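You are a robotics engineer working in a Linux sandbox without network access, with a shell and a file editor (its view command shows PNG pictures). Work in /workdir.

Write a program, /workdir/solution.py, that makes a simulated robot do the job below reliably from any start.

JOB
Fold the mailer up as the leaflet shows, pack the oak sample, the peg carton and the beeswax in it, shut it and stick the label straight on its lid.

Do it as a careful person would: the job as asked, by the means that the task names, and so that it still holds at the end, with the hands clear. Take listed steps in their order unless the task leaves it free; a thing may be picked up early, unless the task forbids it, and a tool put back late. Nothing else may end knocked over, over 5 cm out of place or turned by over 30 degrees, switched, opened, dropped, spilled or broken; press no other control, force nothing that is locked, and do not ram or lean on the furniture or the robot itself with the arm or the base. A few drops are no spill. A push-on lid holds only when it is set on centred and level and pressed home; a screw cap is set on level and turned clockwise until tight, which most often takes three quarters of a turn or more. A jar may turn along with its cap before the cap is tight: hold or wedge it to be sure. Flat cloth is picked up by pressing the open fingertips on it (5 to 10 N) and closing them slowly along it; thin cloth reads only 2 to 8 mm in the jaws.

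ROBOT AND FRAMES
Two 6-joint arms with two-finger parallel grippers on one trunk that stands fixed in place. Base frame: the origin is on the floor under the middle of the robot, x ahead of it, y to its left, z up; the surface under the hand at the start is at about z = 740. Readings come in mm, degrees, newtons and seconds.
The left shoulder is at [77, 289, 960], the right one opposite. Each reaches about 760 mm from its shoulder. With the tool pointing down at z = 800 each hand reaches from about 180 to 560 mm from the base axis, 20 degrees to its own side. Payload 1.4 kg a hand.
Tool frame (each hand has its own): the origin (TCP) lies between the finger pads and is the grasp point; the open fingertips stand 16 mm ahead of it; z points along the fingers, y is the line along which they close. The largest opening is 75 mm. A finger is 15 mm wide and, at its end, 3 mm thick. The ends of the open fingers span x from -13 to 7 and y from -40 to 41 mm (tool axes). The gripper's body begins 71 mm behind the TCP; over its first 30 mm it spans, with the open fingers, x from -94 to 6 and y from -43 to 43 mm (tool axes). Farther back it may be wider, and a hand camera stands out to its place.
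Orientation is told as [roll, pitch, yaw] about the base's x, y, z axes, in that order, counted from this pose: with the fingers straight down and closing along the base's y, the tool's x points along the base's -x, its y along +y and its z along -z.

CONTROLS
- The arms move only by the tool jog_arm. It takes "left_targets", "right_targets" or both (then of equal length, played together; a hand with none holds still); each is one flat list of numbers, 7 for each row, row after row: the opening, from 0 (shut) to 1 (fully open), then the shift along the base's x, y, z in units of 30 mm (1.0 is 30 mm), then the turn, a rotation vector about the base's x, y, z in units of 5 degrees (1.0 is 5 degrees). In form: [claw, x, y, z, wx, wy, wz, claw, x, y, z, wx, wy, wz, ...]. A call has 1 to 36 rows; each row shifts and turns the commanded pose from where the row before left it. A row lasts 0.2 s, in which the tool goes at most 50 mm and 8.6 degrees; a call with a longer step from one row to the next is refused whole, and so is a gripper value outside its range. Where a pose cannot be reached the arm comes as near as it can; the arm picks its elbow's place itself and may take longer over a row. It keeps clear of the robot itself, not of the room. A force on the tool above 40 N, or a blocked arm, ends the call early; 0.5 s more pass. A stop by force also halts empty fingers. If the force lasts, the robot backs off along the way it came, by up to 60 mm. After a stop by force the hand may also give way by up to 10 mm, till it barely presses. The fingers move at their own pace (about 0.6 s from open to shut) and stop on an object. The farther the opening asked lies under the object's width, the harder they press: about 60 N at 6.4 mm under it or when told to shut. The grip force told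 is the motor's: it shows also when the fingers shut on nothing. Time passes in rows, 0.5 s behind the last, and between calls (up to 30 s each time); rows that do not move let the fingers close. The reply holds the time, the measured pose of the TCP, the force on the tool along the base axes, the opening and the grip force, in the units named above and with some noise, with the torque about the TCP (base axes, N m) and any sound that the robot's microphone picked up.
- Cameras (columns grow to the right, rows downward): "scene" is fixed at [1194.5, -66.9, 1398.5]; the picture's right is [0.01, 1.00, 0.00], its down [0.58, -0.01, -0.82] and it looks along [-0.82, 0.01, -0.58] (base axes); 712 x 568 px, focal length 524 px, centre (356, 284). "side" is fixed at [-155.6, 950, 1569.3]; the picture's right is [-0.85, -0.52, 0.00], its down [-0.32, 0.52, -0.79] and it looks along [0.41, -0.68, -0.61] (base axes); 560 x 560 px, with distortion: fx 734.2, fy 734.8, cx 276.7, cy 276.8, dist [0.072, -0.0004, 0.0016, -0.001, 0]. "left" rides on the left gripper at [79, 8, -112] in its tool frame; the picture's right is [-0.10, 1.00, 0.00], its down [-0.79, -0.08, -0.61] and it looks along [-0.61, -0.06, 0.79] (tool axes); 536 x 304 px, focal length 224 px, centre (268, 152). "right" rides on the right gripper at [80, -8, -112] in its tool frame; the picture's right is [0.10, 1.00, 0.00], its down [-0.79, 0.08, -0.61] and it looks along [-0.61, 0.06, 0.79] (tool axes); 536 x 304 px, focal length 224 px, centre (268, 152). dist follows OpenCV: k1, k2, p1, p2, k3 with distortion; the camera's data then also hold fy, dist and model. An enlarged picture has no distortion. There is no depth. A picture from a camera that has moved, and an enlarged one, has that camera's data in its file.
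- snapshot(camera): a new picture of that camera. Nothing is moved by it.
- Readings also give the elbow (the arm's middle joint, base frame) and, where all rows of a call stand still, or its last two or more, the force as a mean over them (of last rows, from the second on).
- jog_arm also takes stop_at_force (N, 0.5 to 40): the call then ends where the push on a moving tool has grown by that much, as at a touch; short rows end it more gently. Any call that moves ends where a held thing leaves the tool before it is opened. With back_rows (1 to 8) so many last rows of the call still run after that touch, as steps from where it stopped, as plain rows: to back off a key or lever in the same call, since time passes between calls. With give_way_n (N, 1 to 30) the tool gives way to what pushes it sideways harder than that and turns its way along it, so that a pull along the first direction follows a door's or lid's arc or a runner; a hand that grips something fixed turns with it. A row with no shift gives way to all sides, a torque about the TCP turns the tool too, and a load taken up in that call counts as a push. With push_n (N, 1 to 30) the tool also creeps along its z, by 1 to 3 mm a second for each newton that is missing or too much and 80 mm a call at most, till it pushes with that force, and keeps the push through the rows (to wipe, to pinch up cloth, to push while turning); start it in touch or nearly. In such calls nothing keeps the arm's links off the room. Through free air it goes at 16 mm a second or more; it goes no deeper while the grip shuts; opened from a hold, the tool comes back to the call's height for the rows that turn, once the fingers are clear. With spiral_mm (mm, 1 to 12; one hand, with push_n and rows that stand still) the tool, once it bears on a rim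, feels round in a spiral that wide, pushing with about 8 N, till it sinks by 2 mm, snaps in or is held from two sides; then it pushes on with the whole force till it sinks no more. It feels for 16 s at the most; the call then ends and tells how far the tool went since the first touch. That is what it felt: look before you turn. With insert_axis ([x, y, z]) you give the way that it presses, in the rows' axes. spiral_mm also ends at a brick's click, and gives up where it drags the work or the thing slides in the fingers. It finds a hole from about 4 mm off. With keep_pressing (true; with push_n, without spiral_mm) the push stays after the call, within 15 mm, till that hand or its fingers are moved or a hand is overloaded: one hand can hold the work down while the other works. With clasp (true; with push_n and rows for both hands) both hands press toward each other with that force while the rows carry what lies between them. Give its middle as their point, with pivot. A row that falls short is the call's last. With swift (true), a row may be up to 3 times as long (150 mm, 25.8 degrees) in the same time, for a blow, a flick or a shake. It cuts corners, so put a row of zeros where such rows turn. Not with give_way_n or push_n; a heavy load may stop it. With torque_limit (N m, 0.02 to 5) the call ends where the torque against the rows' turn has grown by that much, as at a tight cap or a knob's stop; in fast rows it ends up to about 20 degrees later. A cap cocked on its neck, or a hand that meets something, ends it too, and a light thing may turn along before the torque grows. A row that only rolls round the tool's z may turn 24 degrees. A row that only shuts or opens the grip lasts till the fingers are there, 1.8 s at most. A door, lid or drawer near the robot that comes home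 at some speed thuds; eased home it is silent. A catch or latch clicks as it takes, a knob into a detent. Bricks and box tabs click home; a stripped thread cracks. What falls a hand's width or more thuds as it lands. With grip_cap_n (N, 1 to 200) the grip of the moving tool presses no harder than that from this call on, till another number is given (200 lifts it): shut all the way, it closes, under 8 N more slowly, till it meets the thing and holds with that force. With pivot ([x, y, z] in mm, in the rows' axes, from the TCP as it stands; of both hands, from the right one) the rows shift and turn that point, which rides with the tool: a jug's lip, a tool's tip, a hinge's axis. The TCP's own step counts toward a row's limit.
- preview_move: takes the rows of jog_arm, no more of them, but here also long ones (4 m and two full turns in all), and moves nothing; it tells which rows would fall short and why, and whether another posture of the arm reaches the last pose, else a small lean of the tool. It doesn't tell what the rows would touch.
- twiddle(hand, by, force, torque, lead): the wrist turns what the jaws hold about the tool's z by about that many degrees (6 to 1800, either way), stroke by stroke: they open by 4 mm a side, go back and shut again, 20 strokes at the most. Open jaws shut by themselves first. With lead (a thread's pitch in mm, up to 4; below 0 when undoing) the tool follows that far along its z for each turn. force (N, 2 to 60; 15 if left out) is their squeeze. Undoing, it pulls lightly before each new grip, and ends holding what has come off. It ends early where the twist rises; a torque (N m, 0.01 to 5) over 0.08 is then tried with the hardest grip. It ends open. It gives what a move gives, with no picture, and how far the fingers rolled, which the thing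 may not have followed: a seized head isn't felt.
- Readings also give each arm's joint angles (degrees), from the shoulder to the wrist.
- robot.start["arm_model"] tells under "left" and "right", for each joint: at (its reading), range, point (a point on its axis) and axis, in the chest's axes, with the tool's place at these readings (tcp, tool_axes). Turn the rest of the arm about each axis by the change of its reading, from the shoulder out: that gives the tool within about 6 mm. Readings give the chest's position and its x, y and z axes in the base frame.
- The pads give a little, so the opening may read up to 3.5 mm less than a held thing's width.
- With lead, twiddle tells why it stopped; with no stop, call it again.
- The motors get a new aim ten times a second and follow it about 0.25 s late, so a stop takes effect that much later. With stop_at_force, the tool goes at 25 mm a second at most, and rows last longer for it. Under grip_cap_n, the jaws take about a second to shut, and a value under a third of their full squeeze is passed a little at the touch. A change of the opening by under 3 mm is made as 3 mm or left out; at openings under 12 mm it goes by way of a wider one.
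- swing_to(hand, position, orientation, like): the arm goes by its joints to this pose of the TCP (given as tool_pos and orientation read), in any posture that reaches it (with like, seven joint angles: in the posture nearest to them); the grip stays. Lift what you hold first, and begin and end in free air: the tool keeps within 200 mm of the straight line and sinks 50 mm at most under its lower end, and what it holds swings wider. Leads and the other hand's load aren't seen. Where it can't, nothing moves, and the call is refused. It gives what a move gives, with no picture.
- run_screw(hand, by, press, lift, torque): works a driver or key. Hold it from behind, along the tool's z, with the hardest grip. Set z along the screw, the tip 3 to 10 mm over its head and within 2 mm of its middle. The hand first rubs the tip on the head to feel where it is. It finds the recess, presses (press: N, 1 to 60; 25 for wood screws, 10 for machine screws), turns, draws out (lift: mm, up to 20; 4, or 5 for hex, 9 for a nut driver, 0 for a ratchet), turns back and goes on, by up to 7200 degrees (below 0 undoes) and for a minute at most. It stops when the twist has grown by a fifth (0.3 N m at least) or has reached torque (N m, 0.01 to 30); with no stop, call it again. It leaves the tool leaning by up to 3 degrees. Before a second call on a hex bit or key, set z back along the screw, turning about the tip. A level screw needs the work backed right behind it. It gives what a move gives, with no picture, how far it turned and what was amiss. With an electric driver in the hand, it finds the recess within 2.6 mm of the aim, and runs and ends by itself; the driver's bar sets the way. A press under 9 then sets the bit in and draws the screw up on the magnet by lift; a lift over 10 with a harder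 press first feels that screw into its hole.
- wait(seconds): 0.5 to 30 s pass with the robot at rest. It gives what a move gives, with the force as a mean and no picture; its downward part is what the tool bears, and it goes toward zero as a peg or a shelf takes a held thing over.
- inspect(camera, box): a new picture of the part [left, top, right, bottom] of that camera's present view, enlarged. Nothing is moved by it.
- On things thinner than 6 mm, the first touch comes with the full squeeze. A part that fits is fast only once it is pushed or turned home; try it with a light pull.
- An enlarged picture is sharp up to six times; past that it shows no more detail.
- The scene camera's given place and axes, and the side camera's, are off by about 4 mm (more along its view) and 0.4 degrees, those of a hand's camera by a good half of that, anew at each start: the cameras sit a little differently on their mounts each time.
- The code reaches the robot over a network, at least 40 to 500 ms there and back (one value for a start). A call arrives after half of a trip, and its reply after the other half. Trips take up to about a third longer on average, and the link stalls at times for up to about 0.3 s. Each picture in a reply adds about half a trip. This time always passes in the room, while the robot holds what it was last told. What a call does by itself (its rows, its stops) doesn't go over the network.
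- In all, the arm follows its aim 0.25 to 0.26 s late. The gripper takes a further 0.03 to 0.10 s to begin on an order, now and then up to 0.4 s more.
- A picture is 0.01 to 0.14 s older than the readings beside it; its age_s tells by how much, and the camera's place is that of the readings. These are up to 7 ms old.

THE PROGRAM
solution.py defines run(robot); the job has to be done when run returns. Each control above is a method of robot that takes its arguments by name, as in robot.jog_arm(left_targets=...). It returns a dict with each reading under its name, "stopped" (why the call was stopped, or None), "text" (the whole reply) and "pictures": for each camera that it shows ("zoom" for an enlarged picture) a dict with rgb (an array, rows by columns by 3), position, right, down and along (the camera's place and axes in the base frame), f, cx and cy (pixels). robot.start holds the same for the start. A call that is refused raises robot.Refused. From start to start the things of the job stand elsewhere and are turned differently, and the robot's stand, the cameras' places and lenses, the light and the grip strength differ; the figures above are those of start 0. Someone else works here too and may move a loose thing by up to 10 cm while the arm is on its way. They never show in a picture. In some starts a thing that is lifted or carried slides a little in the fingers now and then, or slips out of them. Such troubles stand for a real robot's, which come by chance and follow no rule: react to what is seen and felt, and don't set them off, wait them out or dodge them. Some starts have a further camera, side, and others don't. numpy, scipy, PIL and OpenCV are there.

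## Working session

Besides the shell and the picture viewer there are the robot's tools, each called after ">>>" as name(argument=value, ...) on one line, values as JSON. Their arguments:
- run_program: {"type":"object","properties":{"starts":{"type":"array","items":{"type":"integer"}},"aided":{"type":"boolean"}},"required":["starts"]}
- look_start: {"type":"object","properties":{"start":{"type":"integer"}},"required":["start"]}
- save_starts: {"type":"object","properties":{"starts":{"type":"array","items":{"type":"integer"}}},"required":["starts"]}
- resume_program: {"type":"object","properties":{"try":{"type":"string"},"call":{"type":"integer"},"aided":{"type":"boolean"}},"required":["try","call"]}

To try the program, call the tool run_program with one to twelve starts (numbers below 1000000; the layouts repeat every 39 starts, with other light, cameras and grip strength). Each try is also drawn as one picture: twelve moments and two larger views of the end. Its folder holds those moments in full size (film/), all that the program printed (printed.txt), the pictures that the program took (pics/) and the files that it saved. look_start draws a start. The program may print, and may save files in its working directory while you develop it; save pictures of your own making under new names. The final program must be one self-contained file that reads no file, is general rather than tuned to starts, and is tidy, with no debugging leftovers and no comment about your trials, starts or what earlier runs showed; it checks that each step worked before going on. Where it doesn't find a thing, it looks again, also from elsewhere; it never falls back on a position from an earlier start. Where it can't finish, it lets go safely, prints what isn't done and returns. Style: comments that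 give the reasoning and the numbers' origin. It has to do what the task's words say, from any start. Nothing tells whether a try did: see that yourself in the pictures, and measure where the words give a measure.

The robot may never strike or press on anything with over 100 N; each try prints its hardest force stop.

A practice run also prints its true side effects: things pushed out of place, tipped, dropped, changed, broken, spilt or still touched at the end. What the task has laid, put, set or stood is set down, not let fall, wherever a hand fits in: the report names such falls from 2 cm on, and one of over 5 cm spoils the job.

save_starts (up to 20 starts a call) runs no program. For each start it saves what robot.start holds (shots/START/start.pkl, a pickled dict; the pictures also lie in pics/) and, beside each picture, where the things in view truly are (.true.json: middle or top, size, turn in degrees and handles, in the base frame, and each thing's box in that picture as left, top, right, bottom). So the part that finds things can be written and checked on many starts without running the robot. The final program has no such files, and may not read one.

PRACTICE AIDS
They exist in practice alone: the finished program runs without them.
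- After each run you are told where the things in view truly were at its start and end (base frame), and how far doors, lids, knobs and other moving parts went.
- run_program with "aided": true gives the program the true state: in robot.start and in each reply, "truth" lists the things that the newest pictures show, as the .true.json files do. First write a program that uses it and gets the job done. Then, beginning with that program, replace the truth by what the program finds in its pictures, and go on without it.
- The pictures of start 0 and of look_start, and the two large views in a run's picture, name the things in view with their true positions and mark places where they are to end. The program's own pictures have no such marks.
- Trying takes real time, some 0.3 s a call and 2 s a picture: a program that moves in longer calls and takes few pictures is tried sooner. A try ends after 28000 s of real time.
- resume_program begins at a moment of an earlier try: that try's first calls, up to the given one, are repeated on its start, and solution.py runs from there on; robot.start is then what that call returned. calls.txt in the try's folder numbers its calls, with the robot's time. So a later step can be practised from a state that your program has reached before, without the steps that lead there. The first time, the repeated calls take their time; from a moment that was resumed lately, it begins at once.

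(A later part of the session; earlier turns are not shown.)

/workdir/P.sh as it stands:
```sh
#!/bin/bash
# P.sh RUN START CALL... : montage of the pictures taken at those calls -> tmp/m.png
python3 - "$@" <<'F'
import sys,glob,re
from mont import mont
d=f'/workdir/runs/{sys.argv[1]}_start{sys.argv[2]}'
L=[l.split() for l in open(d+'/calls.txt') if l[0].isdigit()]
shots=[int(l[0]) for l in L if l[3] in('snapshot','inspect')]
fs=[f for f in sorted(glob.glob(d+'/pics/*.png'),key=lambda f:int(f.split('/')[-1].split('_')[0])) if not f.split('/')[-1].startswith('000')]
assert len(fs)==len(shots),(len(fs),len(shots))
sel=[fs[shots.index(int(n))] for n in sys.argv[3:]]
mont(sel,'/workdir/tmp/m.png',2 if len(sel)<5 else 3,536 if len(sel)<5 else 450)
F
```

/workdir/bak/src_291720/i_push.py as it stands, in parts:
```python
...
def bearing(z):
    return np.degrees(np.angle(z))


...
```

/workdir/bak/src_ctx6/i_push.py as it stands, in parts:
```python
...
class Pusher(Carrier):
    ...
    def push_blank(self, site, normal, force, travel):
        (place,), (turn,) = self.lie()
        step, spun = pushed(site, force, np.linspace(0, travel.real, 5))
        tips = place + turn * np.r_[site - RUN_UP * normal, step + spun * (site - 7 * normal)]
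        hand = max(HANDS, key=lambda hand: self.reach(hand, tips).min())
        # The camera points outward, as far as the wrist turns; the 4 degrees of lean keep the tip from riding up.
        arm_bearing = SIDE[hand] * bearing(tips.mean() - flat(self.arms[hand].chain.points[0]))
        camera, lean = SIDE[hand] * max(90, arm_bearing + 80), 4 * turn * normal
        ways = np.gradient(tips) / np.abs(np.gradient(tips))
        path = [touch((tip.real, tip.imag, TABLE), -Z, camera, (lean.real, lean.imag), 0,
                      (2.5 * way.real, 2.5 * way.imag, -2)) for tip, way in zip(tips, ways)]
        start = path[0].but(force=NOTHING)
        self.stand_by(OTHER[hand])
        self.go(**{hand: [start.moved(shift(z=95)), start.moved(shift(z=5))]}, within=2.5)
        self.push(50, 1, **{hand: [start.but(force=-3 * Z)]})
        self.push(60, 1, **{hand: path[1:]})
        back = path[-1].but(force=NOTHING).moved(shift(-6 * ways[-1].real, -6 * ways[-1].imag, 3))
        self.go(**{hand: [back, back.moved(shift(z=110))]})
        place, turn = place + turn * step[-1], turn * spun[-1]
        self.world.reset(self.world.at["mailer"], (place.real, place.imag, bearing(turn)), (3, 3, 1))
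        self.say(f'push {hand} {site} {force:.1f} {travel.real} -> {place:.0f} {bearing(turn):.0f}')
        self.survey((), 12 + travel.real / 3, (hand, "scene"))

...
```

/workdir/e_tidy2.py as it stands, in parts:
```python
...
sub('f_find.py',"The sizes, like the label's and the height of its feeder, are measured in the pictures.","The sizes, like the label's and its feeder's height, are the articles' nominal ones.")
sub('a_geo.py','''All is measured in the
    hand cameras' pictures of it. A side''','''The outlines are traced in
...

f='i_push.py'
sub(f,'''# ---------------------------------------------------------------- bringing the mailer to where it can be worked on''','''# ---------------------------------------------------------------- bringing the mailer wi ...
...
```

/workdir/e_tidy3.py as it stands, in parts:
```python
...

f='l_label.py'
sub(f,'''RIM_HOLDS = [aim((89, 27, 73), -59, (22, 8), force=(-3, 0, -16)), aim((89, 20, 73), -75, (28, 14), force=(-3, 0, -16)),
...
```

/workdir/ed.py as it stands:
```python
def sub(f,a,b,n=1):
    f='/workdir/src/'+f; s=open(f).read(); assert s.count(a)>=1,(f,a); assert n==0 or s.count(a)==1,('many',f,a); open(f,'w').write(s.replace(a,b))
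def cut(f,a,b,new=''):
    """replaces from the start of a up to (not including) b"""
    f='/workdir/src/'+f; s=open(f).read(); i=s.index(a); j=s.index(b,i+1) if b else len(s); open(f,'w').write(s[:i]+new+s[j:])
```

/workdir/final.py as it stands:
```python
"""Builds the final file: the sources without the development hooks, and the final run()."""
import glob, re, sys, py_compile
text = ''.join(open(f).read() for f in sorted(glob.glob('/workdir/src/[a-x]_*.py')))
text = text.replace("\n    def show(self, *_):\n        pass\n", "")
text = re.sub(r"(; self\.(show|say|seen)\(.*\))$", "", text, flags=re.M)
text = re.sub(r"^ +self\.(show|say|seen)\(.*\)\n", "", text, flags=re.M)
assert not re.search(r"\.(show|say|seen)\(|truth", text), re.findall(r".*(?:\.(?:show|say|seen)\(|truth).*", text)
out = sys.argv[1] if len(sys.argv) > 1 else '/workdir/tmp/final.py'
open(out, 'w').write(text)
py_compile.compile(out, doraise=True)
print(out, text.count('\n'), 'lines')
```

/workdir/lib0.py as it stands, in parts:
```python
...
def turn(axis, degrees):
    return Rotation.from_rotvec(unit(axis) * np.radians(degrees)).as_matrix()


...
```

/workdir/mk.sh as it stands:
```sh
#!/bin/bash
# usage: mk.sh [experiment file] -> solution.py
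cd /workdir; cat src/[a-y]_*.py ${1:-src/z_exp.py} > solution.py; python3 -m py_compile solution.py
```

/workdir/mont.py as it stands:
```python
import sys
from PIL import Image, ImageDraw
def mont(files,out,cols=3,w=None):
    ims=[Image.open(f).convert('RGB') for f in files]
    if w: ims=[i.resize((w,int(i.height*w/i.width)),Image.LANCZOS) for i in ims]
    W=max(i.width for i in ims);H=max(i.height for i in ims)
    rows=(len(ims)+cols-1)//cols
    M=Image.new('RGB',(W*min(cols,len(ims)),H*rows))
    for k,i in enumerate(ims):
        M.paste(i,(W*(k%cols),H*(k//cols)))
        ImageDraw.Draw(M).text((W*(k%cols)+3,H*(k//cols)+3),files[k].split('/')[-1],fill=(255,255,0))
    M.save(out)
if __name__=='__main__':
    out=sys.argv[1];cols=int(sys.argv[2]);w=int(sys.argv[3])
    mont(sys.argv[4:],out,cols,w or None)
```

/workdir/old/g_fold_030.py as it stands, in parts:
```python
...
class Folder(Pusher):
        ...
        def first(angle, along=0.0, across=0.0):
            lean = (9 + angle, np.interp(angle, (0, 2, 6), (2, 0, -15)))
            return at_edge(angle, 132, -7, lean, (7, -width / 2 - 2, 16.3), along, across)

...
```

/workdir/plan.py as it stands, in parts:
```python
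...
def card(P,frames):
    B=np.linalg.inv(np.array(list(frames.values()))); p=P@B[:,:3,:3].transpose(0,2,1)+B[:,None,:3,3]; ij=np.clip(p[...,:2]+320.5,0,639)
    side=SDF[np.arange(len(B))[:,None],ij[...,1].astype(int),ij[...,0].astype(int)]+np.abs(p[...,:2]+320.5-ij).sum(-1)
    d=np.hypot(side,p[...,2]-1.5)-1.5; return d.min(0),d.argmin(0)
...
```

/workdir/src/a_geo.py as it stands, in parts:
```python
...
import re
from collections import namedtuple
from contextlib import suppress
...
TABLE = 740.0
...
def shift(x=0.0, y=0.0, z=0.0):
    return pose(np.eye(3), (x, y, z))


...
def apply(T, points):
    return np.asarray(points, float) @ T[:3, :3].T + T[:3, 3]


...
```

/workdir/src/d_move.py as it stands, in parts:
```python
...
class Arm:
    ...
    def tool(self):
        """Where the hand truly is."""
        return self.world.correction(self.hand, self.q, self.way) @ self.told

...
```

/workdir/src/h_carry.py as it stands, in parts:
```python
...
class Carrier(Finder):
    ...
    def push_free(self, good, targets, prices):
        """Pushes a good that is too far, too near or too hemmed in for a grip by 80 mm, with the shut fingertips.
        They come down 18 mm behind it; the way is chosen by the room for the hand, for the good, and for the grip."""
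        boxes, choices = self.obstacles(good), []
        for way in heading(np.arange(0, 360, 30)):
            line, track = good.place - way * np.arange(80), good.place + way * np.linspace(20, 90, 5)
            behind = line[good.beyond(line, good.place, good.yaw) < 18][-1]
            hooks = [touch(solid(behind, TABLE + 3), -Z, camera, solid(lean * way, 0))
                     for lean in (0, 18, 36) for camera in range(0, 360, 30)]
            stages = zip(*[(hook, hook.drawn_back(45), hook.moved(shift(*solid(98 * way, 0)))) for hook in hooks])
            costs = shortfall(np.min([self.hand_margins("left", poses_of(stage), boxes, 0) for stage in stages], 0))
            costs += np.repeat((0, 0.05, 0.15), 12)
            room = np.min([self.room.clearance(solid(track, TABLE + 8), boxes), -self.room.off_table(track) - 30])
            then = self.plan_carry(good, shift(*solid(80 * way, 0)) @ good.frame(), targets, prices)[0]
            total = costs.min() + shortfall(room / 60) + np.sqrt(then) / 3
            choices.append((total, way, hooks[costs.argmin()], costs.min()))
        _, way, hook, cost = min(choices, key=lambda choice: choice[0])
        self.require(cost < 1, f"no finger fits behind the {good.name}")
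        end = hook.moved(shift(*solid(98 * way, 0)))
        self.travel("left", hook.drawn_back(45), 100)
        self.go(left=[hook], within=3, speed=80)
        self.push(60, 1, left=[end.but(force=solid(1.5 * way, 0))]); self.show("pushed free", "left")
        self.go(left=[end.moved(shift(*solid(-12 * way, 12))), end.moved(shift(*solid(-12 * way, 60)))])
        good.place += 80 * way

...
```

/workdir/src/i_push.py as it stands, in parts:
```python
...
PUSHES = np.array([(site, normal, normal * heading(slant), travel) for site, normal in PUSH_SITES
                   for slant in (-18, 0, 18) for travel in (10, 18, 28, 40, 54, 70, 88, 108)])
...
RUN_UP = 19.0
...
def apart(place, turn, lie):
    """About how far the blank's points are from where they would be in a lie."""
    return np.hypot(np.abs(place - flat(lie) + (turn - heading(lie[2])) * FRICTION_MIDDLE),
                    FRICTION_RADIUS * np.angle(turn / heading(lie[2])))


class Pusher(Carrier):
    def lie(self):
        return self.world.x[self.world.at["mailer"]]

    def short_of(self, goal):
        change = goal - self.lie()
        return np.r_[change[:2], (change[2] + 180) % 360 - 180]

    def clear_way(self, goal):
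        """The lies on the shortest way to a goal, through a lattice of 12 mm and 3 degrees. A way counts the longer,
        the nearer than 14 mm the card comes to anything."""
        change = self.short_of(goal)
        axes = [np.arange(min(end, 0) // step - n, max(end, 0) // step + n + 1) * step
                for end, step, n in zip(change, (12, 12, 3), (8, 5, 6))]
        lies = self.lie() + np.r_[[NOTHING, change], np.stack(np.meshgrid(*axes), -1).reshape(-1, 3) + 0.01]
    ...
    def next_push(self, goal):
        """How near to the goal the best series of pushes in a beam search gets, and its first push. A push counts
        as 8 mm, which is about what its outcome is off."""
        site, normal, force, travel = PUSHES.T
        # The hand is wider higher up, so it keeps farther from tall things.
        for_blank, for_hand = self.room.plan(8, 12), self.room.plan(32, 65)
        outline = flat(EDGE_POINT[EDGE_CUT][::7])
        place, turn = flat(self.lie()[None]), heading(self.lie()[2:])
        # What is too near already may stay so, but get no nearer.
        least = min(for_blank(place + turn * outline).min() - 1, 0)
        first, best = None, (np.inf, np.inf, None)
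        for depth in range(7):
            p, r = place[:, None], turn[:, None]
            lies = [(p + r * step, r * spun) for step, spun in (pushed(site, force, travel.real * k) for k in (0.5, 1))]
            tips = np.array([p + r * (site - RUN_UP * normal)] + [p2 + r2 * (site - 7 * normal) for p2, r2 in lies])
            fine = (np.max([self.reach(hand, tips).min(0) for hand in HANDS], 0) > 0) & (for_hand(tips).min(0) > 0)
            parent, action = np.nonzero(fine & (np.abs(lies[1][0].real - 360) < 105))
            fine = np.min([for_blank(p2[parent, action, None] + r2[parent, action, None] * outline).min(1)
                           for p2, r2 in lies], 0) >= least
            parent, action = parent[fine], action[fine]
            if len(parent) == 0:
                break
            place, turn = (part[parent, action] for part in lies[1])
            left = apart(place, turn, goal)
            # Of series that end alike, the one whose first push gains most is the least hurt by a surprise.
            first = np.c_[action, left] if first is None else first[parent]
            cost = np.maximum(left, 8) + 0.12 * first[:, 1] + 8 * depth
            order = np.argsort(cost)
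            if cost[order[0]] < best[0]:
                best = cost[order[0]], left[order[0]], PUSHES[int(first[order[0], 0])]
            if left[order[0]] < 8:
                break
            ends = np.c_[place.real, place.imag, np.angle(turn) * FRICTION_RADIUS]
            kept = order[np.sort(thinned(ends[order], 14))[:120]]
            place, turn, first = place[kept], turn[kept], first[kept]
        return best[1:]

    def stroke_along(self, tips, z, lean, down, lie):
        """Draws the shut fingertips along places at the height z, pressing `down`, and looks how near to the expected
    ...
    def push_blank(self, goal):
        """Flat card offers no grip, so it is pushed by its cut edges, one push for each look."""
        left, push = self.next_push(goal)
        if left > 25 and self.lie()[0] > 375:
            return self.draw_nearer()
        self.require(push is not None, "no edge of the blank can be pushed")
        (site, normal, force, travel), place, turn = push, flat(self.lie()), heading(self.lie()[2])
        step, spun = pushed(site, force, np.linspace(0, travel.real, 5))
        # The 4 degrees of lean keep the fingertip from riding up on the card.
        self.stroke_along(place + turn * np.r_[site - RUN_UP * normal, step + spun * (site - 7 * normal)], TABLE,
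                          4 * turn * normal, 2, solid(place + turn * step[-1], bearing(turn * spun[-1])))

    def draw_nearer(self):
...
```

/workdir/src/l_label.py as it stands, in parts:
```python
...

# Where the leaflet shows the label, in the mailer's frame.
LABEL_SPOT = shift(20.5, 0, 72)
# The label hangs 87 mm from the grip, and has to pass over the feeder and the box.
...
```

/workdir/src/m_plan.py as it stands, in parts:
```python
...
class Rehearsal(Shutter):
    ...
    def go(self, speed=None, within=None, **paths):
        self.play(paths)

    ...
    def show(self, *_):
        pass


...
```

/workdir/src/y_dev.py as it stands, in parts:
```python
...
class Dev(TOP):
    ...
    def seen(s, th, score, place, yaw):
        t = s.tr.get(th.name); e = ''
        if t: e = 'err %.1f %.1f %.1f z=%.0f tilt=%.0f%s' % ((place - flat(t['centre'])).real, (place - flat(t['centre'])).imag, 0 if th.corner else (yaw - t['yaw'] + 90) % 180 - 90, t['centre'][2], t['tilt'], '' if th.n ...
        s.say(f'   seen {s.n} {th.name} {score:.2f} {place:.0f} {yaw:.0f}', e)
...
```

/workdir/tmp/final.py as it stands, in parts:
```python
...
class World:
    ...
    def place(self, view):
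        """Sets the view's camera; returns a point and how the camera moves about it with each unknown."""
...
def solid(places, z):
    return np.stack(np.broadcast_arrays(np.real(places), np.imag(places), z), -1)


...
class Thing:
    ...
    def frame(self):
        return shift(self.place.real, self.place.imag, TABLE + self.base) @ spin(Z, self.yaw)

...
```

```bash
cd /workdir && cat > e76.py <<'F'
from ed import *
sub('a_geo.py','from collections import namedtuple','from collections import Counter, namedtuple')
sub('i_push.py','''class Pusher(Carrier):
''','''class Pusher(Carrier):
    def __init__(self, robot):
        super().__init__(robot)
        # How often a push on each edge has left the blank where it was.
        self.futile = Counter()

''')
sub('i_push.py','''        as 8 mm, which is about what its outcome is off."""
        site, normal, force, travel = PUSHES.T
''','''        as 8 mm, which is about what its outcome is off, and as three more pushes for each futile one on its edge."""
        site, normal, force, travel = PUSHES.T
        tolls = np.array([8 + 24 * self.futile[edge] for edge in site])
''')
sub('i_push.py','''        first, best = None, (np.inf, np.inf, None)
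        for depth in range(7):
''','''        first, spent, best = None, np.zeros(1), (np.inf, np.inf, None)
        for _ in range(7):
''')
sub('i_push.py','''            left = apart(place, turn, goal)
''','''            left, spent = apart(place, turn, goal), spent[parent] + tolls[action]
''')
sub('i_push.py','''0.12 * first[:, 1] + 8 * depth''','''0.12 * first[:, 1] + spent''')
sub('i_push.py','''            place, turn, first = place[kept], turn[kept], first[kept]''','''            place, turn, first, spent = place[kept], turn[kept], first[kept], spent[kept]''')
sub('i_push.py','''        # The 4 degrees of lean keep the fingertip from riding up on the card.
        self.stroke_along(place + turn * np.r_[site - RUN_UP * normal, step + spun * (site - 7 * normal)], TABLE,
                          4 * turn * normal, 2, solid(place + turn * step[-1], bearing(turn * spun[-1])))
''','''        tips = place + turn * np.r_[site - RUN_UP * normal, step + spun * (site - 7 * normal)]
        expected = solid(place + turn * step[-1], bearing(turn * spun[-1]))
        # The 4 degrees of lean keep the fingertip from riding up on the card. It may still pass over an edge that is
        # only 3 mm high, so it goes lower where a push has done nothing.
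        self.stroke_along(tips, TABLE - 2 * min(self.futile[site], 2), 4 * turn * normal, 2, expected)
        self.futile[site] += int(apart(place, turn, self.lie()) < apart(place, turn, expected) / 3)
''')
sub('l_label.py','''# Where the leaflet shows the label, in the mailer's frame.
LABEL_SPOT = shift(20.5, 0, 72)''','''# Where the leaflet shows the label, in the mailer's frame; the shut lid's middle is 2 mm behind the floor's.
LABEL_SPOT = shift(20.5, 2, 72)''')
F
python3 e76.py; grep -n "class .*(.*):" src/[a-x]*.py; sed -n 1,95p src/h_carry.py; awk '$4=="swing_to"{print}' runs/082_start189/calls.txt
```

```text
src/d_move.py:13:class Hindered(Exception):
src/e_work.py:32:class Worker(Rig):
src/g_room.py:204:class Finder(Worker):
src/h_carry.py:17:class Carrier(Finder):
src/i_push.py:37:class Pusher(Carrier):
src/j_fold.py:30:class Folder(Pusher):
src/k_shut.py:18:class Shutter(Folder):
src/l_label.py:48:class Labeller(Shutter):
src/m_plan.py:9:class Rehearsal(Shutter):
src/n_job.py:12:class Packer(Labeller):


# ---------------------------------------------------------------- carrying the goods

# The lean toward the camera lifts the fingers' wide blades over the box's wall; the grip may be off the middle.
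GRIP_SHAPES = np.array([(lean, along) for lean in (10, 18, 26, 34) for along in (-14, 0, 14)])
GRIPS = [touch((along, 0, 4), -Z, 0, (lean, 0), OPEN) for lean, along in GRIP_SHAPES]
# Enough for 60 g at a friction of 0.3 with a wide margin, and too little to dent a carton.
LIGHT_GRIP = 12


def shortfall(margins):
    """The cost of a margin under 1. All plans are chosen by sums of these, with small terms to break ties."""
    return np.maximum(1 - margins, 0) ** 2


class Carrier(Finder):
    """The goods stand on the left, so the left hand carries them."""

    def hand_margins(self, hand, tools, boxes, width=OPEN):
        """For each pose, the least of the arm's margins and the hand's."""
        points = hand_points(tools, width)[0]
        return np.min([*arm_margins(self.world, self.room, hand, tools), self.room.clearance(points, boxes).min(1) / 6,
                       off_body(hand_points(tools, OPEN)[0]).min(1) / 16], 0)

    def card_boxes(self):
        """The panels that stand up, made thick toward their outer faces."""
        boxes = []
        for name, frame in self.world.frames().items():
            if name.split()[-1] not in ("floor", "top", "inner") and frame[2, 2] < 0.9:
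                low, high = PANELS[name][3].min(0), PANELS[name][3].max(0)
                boxes.append((frame, (*low[:2], -20), (*high[:2], 9 if "outer" in name else CARD)))
        return boxes

    def obstacles(self, good):
        room = self.room
        return room.feeder() + self.card_boxes() + room.boxes([other for other in room.goods if other is not good])

    def grip_costs(self, good, frames, width, above):
        """For each frame and grip, how short of room the arm is down there and at the pose `above` it."""
        tools = [(np.array(frames)[:, None] @ np.array([lift(grip).tool for grip in GRIPS])).reshape(-1, 4, 4)
                 for lift in (lambda grip: grip, above)]
        margins = np.minimum(*(self.hand_margins("left", part, self.obstacles(good), width) for part in tools))
        # A nearly straight elbow (at 14 degrees) lets the hand stray by 20 mm; more lean spares it.
        straight = ramp(postures("left", tools[0])[0][:, 2], 55, 30)
        return (shortfall(margins) + 0.25 * straight).reshape(len(frames), -1)

    def plan_carry(self, good, frame, targets, prices):
        """The cost of the best way to take a good from a frame to one of the targets (frames whose x points to the
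        hand's camera); the grip, in the good's frame; and the frame that the good ends in."""
        turns = np.array([spin(Z, turn) for turn in range(0, 360, 20 if good.corner else 180)])
        take = self.grip_costs(good, frame @ turns, OPEN, lambda grip: grip.drawn_back(100))
        put = self.grip_costs(good, targets, good.size[1] + 7, lambda grip: grip.moved(shift(z=80)))
        put += np.reshape(prices, (-1, 1))
        # A round good has to be gripped at its middle.
        lean, along = GRIP_SHAPES.T
        costs = take.min(0) + put.min(0) + 0.002 * np.abs(lean - 16) + np.abs(along) * (9 if good.corner else 0.004)
        k = costs.argmin()
        turn = turns[take[:, k].argmin()]
        return costs[k] - np.min(prices), GRIPS[k].moved(turn), targets[put[:, k].argmin()] @ inverse(turn)

    def look_for(self, good):
        """Tells whether the left hand sees the good where it was; if it doesn't see it at all, both search for it."""
        place, yaw = good.place, good.yaw
        # Someone may have moved it by 100 mm, and the arm's own shadow halves the contrast.
        if not self.spot(good, self.toned([self.steady_view("left")]), 170, 0.4):
            self.search_for(good)
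            return False
        return abs(good.place - place) < 20 and abs(good.yaw - yaw) < 15

    def come_over(self, good, targets, prices):
        """Takes the open hand to just above the good, looking again on the way. Returns the plan that still holds."""
        for _ in range(6):
            cost, grip, target = self.plan_carry(good, good.frame(), targets, prices)
            if cost > 0.7:
                self.push_free(good, targets[:12], prices[:12])
                continue
            self.travel("left", grip.drawn_back(100).moved(good.frame()), 100)
            if self.look_for(good):
                self.go(left=[grip.drawn_back(50).moved(good.frame())])
                if self.look_for(good):
                    return grip, target
        raise Hindered(f"the {good.name} cannot be reached")

    def push_free(self, good, targets, prices):
        """Pushes a good that is too far, too near or too hemmed in for a grip by 80 mm, with the shut fingertips.
        They come down 18 mm behind it; the way is chosen by the room for the hand, for the good, and for the grip."""
        boxes, choices = self.obstacles(good), []
        for way in heading(np.arange(0, 360, 30)):
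            line, track = good.place - way * np.arange(80), good.place + way * np.linspace(20, 90, 5)
            behind = line[good.beyond(line, good.place, good.yaw) < 18][-1]
            hooks = [touch(solid(behind, TABLE + 3), -Z, camera, solid(lean * way, 0))
                     for lean in (0, 18, 36) for camera in range(0, 360, 30)]
            stages = zip(*[(hook, hook.drawn_back(45), hook.moved(shift(*solid(98 * way, 0)))) for hook in hooks])
            costs = shortfall(np.min([self.hand_margins("left", poses_of(stage), boxes, 0) for stage in stages], 0))
509 792.1 s swing_to
511 794.8 s swing_to
523 814.6 s swing_to
525 817.2 s swing_to
```

```bash
cd /workdir && sed -n '496,540p' runs/082_start189/calls.txt | awk '{printf "%s:%s:%s ", $1,$2,substr($4,1,4)}' | fold -w 200; echo; ./P.sh 082 189 $(awk '$1>=498 && $1<=536 && $4=="snapshot"{print $1}' runs/082_start189/calls.txt | head -12)
```

```text
496:769.3:jog_ 497:770.5:jog_ 498:770.6:snap 499:772.8:jog_ 500:772.9:snap 501:773.0:snap 502:775.2:jog_ 503:781.6:jog_ 504:783.2:jog_ 505:784.9:jog_ 506:786.1:jog_ 507:787.5:jog_ 508:791.3:jog_ 509:7
92.1:swin 510:793.9:jog_ 511:794.8:swin 512:794.8:snap 513:795.0:snap 514:795.5:snap 515:795.7:snap 516:797.8:jog_ 517:804.1:jog_ 518:805.7:jog_ 519:807.3:jog_ 520:808.5:jog_ 521:810.0:jog_ 522:813.8:
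jog_ 523:814.6:swin 524:816.4:jog_ 525:817.2:swin 526:817.3:snap 527:817.5:snap 528:818.0:snap 529:818.2:snap 530:820.3:jog_ 531:826.7:jog_ 532:828.3:jog_ 533:830.5:jog_ 534:831.7:jog_ 535:833.9:jog_ 
536:836.5:jog_ 537:837.8:jog_ 538:841.5:jog_ 539:843.3:wait 540:843.4:snap 
```

View /workdir/tmp/m.png

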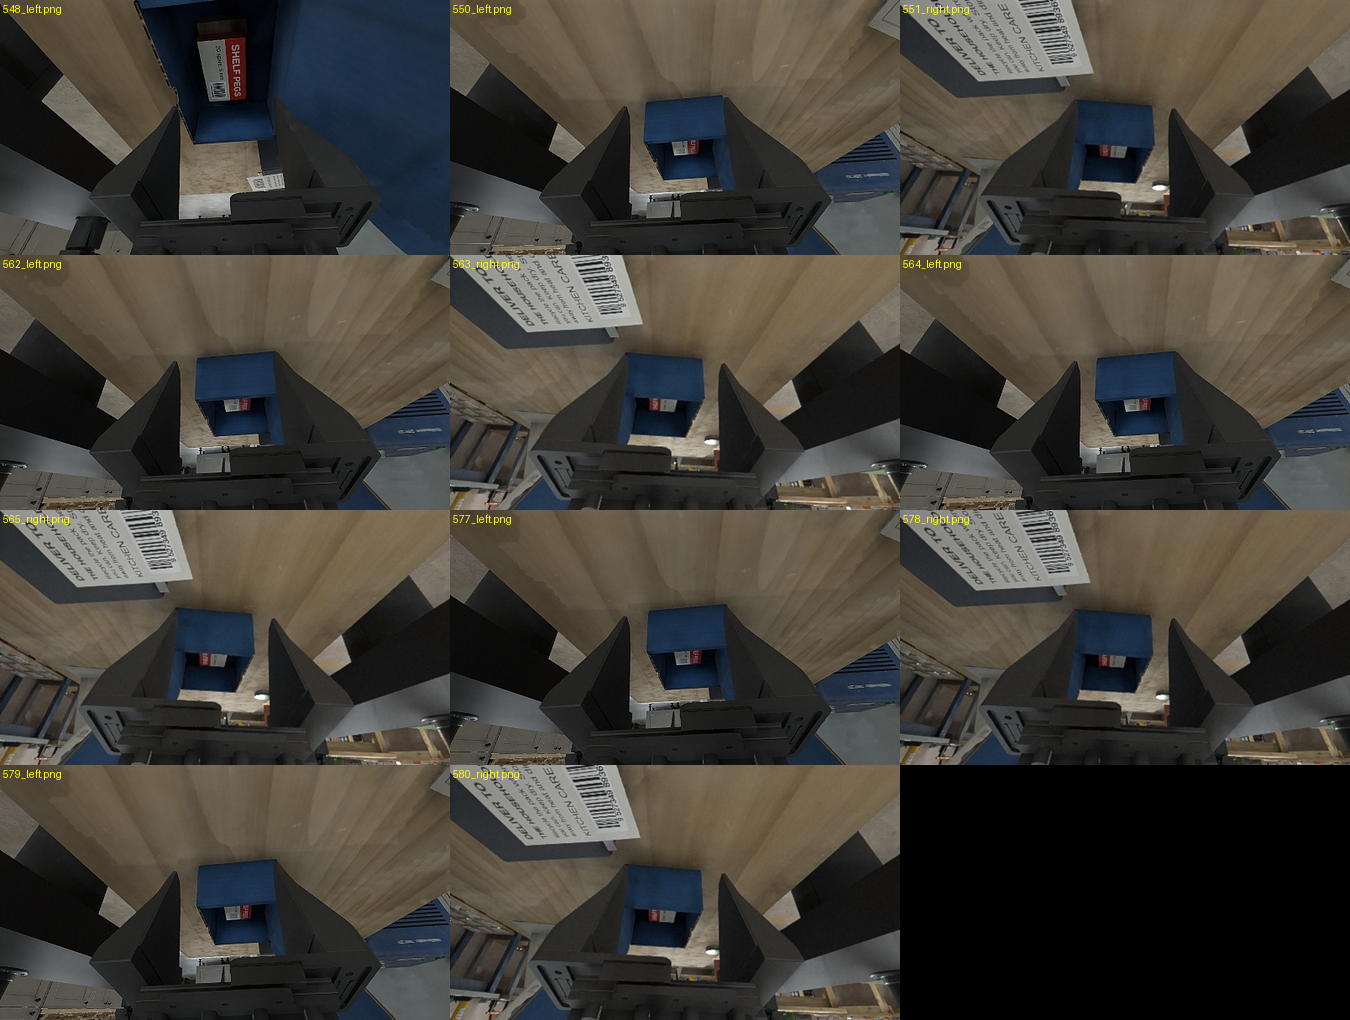

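```bash
cd /workdir && export OMP_NUM_THREADS=1; python3 - <<'F'
from ed import *
sub('h_carry.py','''        self.go(left=[hook], within=3, speed=80)
''','''        self.say('hook', good.place, way, apply(hook.tool, hook.at), hook.tool[:3, 2], cost, self.arms["left"].q)
        self.go(left=[hook], within=3, speed=80); self.show("behind", "left")
''')
F
./mk.sh && V=9 python3 fake.py 9 | cut -c1-160 | grep -E "TROUBLE|END|Err|FAIL"; V=30 python3 fake.py 30 | cut -c1-160 | grep -E "TROUBLE|END|Err|FAIL"
```

```text
END 570 1000.6000000000004 cpu 35 wall 35 MB 472 < 
END 581 1019.4000000000003 cpu 37 wall 37 MB 516 < 
```

```bash
cd /workdir && python3 final.py /workdir/solution.py && awk 'length>120' solution.py | head -3; grep -c "show(\|say(\|seen(" solution.py; diff bak/solution_082.py solution.py; cp solution.py bak/solution_083.py
```

```text
/workdir/solution.py 2963 lines
0
16c16
< from collections import namedtuple
---
> from collections import Counter, namedtuple
1728a1729,1733
>     def __init__(self, robot):
>         super().__init__(robot)
>         # How often a push on each edge has left the blank where it was.
>         self.futile = Counter()
> 
1763c1768
<         as 8 mm, which is about what its outcome is off."""
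---
>         as 8 mm, which is about what its outcome is off, and as three more pushes for each futile one on its edge."""
1764a1770
>         tolls = np.array([8 + 24 * self.futile[edge] for edge in site])
1771,1772c1777,1778
<         first, best = None, (np.inf, np.inf, None)
<         for depth in range(7):
---
>         first, spent, best = None, np.zeros(1), (np.inf, np.inf, None)
>         for _ in range(7):
1784c1790
<             left = apart(place, turn, goal)
---
>             left, spent = apart(place, turn, goal), spent[parent] + tolls[action]
1787c1793
<             cost = np.maximum(left, 8) + 0.12 * first[:, 1] + 8 * depth
---
>             cost = np.maximum(left, 8) + 0.12 * first[:, 1] + spent
1795c1801
<             place, turn, first = place[kept], turn[kept], first[kept]
---
>             place, turn, first, spent = place[kept], turn[kept], first[kept], spent[kept]
1824,1826c1830,1835
<         # The 4 degrees of lean keep the fingertip from riding up on the card.
<         self.stroke_along(place + turn * np.r_[site - RUN_UP * normal, step + spun * (site - 7 * normal)], TABLE,
<                           4 * turn * normal, 2, solid(place + turn * step[-1], bearing(turn * spun[-1])))
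---
>         tips = place + turn * np.r_[site - RUN_UP * normal, step + spun * (site - 7 * normal)]
>         expected = solid(place + turn * step[-1], bearing(turn * spun[-1]))
>         # The 4 degrees of lean keep the fingertip from riding up on the card. It may still pass over an edge that is
>         # only 3 mm high, so it goes lower where a push has done nothing.
>         self.stroke_along(tips, TABLE - 2 * min(self.futile[site], 2), 4 * turn * normal, 2, expected)
>         self.futile[site] += int(apart(place, turn, self.lie()) < apart(place, turn, expected) / 3)
2447,2448c2456,2457
< # Where the leaflet shows the label, in the mailer's frame.
< LABEL_SPOT = shift(20.5, 0, 72)
---
> # Where the leaflet shows the label, in the mailer's frame; the shut lid's middle is 2 mm behind the floor's.
> LABEL_SPOT = shift(20.5, 2, 72)
```

>>> run_program(starts=[190,191,192,193,194,196,197,199,200,201,202,225], aided=false)

```text
start 190: the program ran to its end; ended at 1041 s after 612 calls; force stops 0; side effects: none; picture: runs/083_start190/film.png
truly, at the start (base frame, mm): mailer middle [366.0, 63.0, 741.0], turned -76.0 degrees; oak sample middle [540.0, 313.0, 748.0], turned 170.0 degrees; mailer inside top [370.0, 64.0, 743.0], turned -76.0 degrees; peg carton middle [464.0, 442.0, 748.0], turned 104.0 degrees; beeswax middle [366.0, 399.0, 748.0], turned 145.0 degrees; label middle [344.0, -378.0, 815.0], turned -82.0 degrees; label feeder middle [377.0, -373.0, 777.0], turned -82.0 degrees; mailer right inner wall middle [414.0, -134.0, 741.0], turned to 0.0 degrees (shut 90.0, open 0.0); mailer right wall top middle [405.0, -98.0, 741.0], turned to 0.0 degrees (shut 90.0, open 0.0); mailer right front ear middle [304.0, -72.0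, 741.0], turned to -0.0 degrees (shut 90.0, open 0.0); mailer left inner wall middle [317.0, 260.0, 741.0], turned to 0.0 degrees (shut 90.0, open 0.0); mailer right outer wall middle [396.0, -61.0, 741.0], turned to -0.0 degrees (shut 90.0, open 0.0); mailer left wall top middle [326.0, 224.0, 741.0], turned to 0.0 degrees (shut 90.0, open 0.0)
truly, at the end (base frame, mm): mailer middle [391.0, -12.0, 741.0], turned -93.0 degrees; label middle [391.0, -35.0, 810.0], turned -93.0 degrees; mailer right wall top middle [386.0, -103.0, 810.0], turned to 93.1 degrees (shut 90.0, open 0.0); mailer left wall top middle [396.0, 78.0, 810.0], turned to 93.1 degrees (shut 90.0, open 0.0); mailer right outer wall middle [386.0, -106.0, 776.0], turned to 89.6 degrees (shut 90.0, open 0.0); mailer left outer wall middle [396.0, 81.0, 776.0], turned to 89.6 degrees (shut 90.0, open 0.0); mailer right inner wall middle [387.0, -99.0, 776.0], turned to 86.3 degrees (shut 90.0, open 0.0); mailer right lid wing middle [388.0, -93.0, 783.0], turned to 92.6 degrees (shut 90.0, open 0.0); mailer left inner wall middle [396.0, 74.0, 776.0], turned to 86.3 degrees (shut 90.0, open 0.0); mailer left lid wing middle [396.0, 68.0, 783.0], turned to 93.8 degrees (shut 90.0, open 0.0); label feeder middle [377.0, -373.0, 777.0], turned -82.0 degrees; mailer lid middle [391.0, -13.0, 808.0], turned to 91.1 degrees (shut 90.0, open 0.0); mailer front wall middle [332.0, -9.0, 776.0], turned to 89.3 degrees (shut 90.0, open 0.0); mailer back wall middle [449.0, -16.0, 776.0], turned to 91.1 degrees (shut 90.0, open 0.0); mailer leaflet middle [767.0, 356.0, 873.0], turned -81.0 degrees
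truly, parts that move: mailer right inner wall turns from 90 (shut) to 0 (open) degrees: 0 at the start, -1.5 to 102 on the way, 86.3 at the end; mailer right wall top turns from 90 (shut) to 0 (open) degrees: 0 at the start, -1.8 to 98.1 on the way, 93.1 at the end; mailer right front ear turns from 90 (shut) to 0 (open) degrees: -0 at the start, -0 to 172 on the way, 89.5 at the end; mailer left inner wall turns from 90 (shut) to 0 (open) degrees: 0 at the start, -0.8 to 100.3 on the way, 86.3 at the end; mailer right outer wall turns from 90 (shut) to 0 (open) degrees: -0 at the start, -6 to 90.4 on the way, 89.6 at the end; mailer left wall top turns from 90 (shut) to 0 (open) degrees: 0 at the start, -1.3 to 98.1 on the way, 93.1 at the end; mailer left outer wall turns from 90 (shut) to 0 (open) degrees: -0 at the start, -5.1 to 90.4 on the way, 89.6 at the end; mailer left back ear turns from 90 (shut) to 0 (open) degrees: 0 at the start, 0 to 172 on the way, 89.5 at the end
The mailer is folded, packed, shut and labelled.

start 191: the program ran to its end; ended at 967 s after 600 calls; force stops 1, the hardest at 40 N; side effects: none; picture: runs/083_start191/film.png
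truly, at the start (base frame, mm): mailer middle [443.0, 48.0, 741.0], turned -108.0 degrees; oak sample middle [483.0, 499.0, 748.0], turned 148.0 degrees; mailer inside top [447.0, 47.0, 743.0], turned -108.0 degrees; peg carton middle [633.0, 257.0, 748.0], turned -2.0 degrees; beeswax middle [370.0, 280.0, 748.0], turned -134.0 degrees; label middle [555.0, -363.0, 815.0], turned -58.0 degrees; mailer left front ear middle [391.0, 187.0, 741.0], turned to -0.0 degrees (shut 90.0, open 0.0); mailer front wall middle [355.0, 77.0, 741.0], turned to 0.0 degrees (shut 90.0, open 0.0); mailer left outer wall middle [483.0, 170.0, 741.0], turned to -0.0 degrees (shut 90.0, open 0.0); mailer left wall top middle [494.0, 206.0, 741.0], turned to 0.0 degrees (shut 90.0, open 0.0); mailer right front ear middle [320.0, -34.0, 741.0], turned to -0.0 degrees (shut 90.0, open 0.0); mailer left inner wall middle [506.0, 241.0, 741.0], turned to 0.0 degrees (shut 90.0, open 0.0); mailer right wall top middle [392.0, -110.0, 741.0], turned to 0.0 degrees (shut 90.0, open 0.0); mailer right outer wall middle [404.0, -74.0, 741.0], turned to -0.0 degrees (shut 90.0, open 0.0); mailer right inner wall middle [381.0, -145.0, 741.0], turned to 0.0 degrees (shut 90.0, open 0.0); mailer left back ear middle [567.0, 130.0, 741.0], turned to 0.0 degrees (shut 90.0, open 0.0)
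truly, at the end (base frame, mm): label middle [403.0, -25.0, 810.0], turned -92.0 degrees; mailer right wall top middle [400.0, -95.0, 810.0], turned to 93.0 degrees (shut 90.0, open 0.0); mailer left wall top middle [404.0, 86.0, 810.0], turned to 93.0 degrees (shut 90.0, open 0.0); mailer right outer wall middle [400.0, -98.0, 776.0], turned to 89.6 degrees (shut 90.0, open 0.0); mailer left outer wall middle [404.0, 89.0, 776.0], turned to 89.6 degrees (shut 90.0, open 0.0); mailer right inner wall middle [400.0, -91.0, 776.0], turned to 86.4 degrees (shut 90.0, open 0.0); mailer right lid wing middle [401.0, -86.0, 783.0], turned to 92.5 degrees (shut 90.0, open 0.0); mailer left inner wall middle [404.0, 82.0, 776.0], turned to 86.4 degrees (shut 90.0, open 0.0); mailer left lid wing middle [405.0, 76.0, 783.0], turned to 91.9 degrees (shut 90.0, open 0.0); mailer lid middle [402.0, -5.0, 808.0], turned to 91.2 degrees (shut 90.0, open 0.0); mailer front wall middle [343.0, -3.0, 776.0], turned to 89.3 degrees (shut 90.0, open 0.0); mailer back wall middle [460.0, -6.0, 776.0], turned to 91.1 degrees (shut 90.0, open 0.0); label feeder middle [583.0, -345.0, 777.0], turned -58.0 degrees
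truly, parts that move: mailer left front ear turns from 90 (shut) to 0 (open) degrees: -0 at the start, -0 to 172 on the way, 89.5 at the end; mailer front wall turns from 90 (shut) to 0 (open) degrees: 0 at the start, -1.5 to 92.3 on the way, 89.3 at the end; mailer left outer wall turns from 90 (shut) to 0 (open) degrees: -0 at the start, -2.8 to 90.4 on the way, 89.6 at the end; mailer left wall top turns from 90 (shut) to 0 (open) degrees: 0 at the start, -0.5 to 98.2 on the way, 93 at the end; mailer right front ear turns from 90 (shut) to 0 (open) degrees: -0 at the start, -0 to 172 on the way, 91 at the end; mailer left inner wall turns from 90 (shut) to 0 (open) degrees: 0 at the start, -0.2 to 104.5 on the way, 86.4 at the end; mailer right wall top turns from 90 (shut) to 0 (open) degrees: 0 at the start, -1.1 to 98.2 on the way, 93 at the end; mailer right outer wall turns from 90 (shut) to 0 (open) degrees: -0 at the start, -4.8 to 90.4 on the way, 89.6 at the end
The mailer is folded, packed, shut and labelled.

start 192: the program ran to its end; ended at 1286 s after 711 calls; force stops 0; side effects: none; picture: runs/083_start192/film.png
truly, at the start (base frame, mm): mailer middle [357.0, 104.0, 741.0], turned -159.0 degrees; oak sample middle [445.0, 355.0, 748.0], turned -67.0 degrees; mailer inside top [359.0, 100.0, 743.0], turned -159.0 degrees; peg carton middle [272.0, 295.0, 748.0], turned 155.0 degrees; beeswax middle [405.0, 465.0, 748.0], turned 132.0 degrees; label middle [294.0, -345.0, 815.0], turned -94.0 degrees; mailer right back ear middle [281.0, -24.0, 741.0], turned to 0.0 degrees (shut 90.0, open 0.0); mailer right outer wall middle [238.0, 58.0, 741.0], turned to -0.0 degrees (shut 90.0, open 0.0); mailer right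 lid wing middle [323.0, -108.0, 741.0], turned to 0.0 degrees (shut 90.0, open 0.0); mailer right wall top middle [202.0, 45.0, 741.0], turned to -0.0 degrees (shut 90.0, open 0.0); mailer back wall middle [391.0, 16.0, 741.0], turned to -0.0 degrees (shut 90.0, open 0.0); mailer right inner wall middle [168.0, 32.0, 741.0], turned to -0.0 degrees (shut 90.0, open 0.0); mailer lid middle [423.0, -70.0, 741.0], turned to -0.0 degrees (shut 90.0, open 0.0); mailer right front ear middle [216.0, 149.0, 741.0], turned to -0.0 degrees (shut 90.0, open 0.0); mailer front wall middle [324.0, 191.0, 741.0], turned to 0.0 degrees (shut 90.0, open 0.0); mailer tuck flap middle [455.0, -152.0, 741.0], turned to -0.0 degrees (shut 90.0, open 0.0)
truly, at the end (base frame, mm): mailer middle [386.0, 1.0, 741.0], turned -81.0 degrees; label middle [387.0, -17.0, 810.0], turned -82.0 degrees; mailer right wall top middle [400.0, -88.0, 810.0], turned to 93.1 degrees (shut 90.0, open 0.0); mailer left wall top middle [372.0, 91.0, 810.0], turned to 93.1 degrees (shut 90.0, open 0.0); mailer right outer wall middle [400.0, -91.0, 776.0], turned to 89.6 degrees (shut 90.0, open 0.0); mailer left outer wall middle [372.0, 94.0, 776.0], turned to 89.6 degrees (shut 90.0, open 0.0); mailer right inner wall middle [399.0, -84.0, 776.0], turned to 86.3 degrees (shut 90.0, open 0.0); mailer right lid wing middle [399.0, -77.0, 783.0], turned to 94.4 degrees (shut 90.0, open 0.0); mailer left inner wall middle [373.0, 87.0, 776.0], turned to 86.3 degrees (shut 90.0, open 0.0); mailer left lid wing middle [375.0, 81.0, 783.0], turned to 94.7 degrees (shut 90.0, open 0.0); label feeder middle [327.0, -348.0, 777.0], turned -94.0 degrees; mailer lid middle [386.0, 1.0, 808.0], turned to 91.2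 degrees (shut 90.0, open 0.0); mailer front wall middle [327.0, -8.0, 776.0], turned to 89.3 degrees (shut 90.0, open 0.0); mailer leaflet middle [698.0, 356.0, 873.0], turned -87.0 degrees
truly, parts that move: mailer right back ear turns from 90 (shut) to 0 (open) degrees: 0 at the start, 0 to 172 on the way, 90 at the end; mailer right outer wall turns from 90 (shut) to 0 (open) degrees: -0 at the start, -4.5 to 90.4 on the way, 89.6 at the end; mailer right lid wing turns from 90 (shut) to 0 (open) degrees: 0 at the start, 0 to 172 on the way, 94.4 at the end; mailer right wall top turns from 90 (shut) to 0 (open) degrees: -0 at the start, -1.1 to 97.9 on the way, 93.1 at the end; mailer back wall turns from 90 (shut) to 0 (open) degrees: -0 at the start, -0.2 to 92.3 on the way, 90.9 at the end; mailer right inner wall turns from 90 (shut) to 0 (open) degrees: -0 at the start, -0.7 to 108.6 on the way, 86.3 at the end; mailer lid turns from 90 (shut) to 0 (open) degrees: -0 at the start, -61.6 to 91.3 on the way, 91.2 at the end; mailer right front ear turns from 90 (shut) to 0 (open) degrees: -0 at the start, -0 to 172 on the way, 90.3 at the end
Trying to pack the oak sample: the oak sample is not in the jaws
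Trying to pack the peg carton: stopped in row 6 (left hand): the held thing left the tool; the commanded pose is now the measured one
The mailer is folded, packed, shut and labelled.

start 193: the program ran to its end; ended at 1315 s after 659 calls; force stops 0; side effects: none; picture: runs/083_start193/film.png
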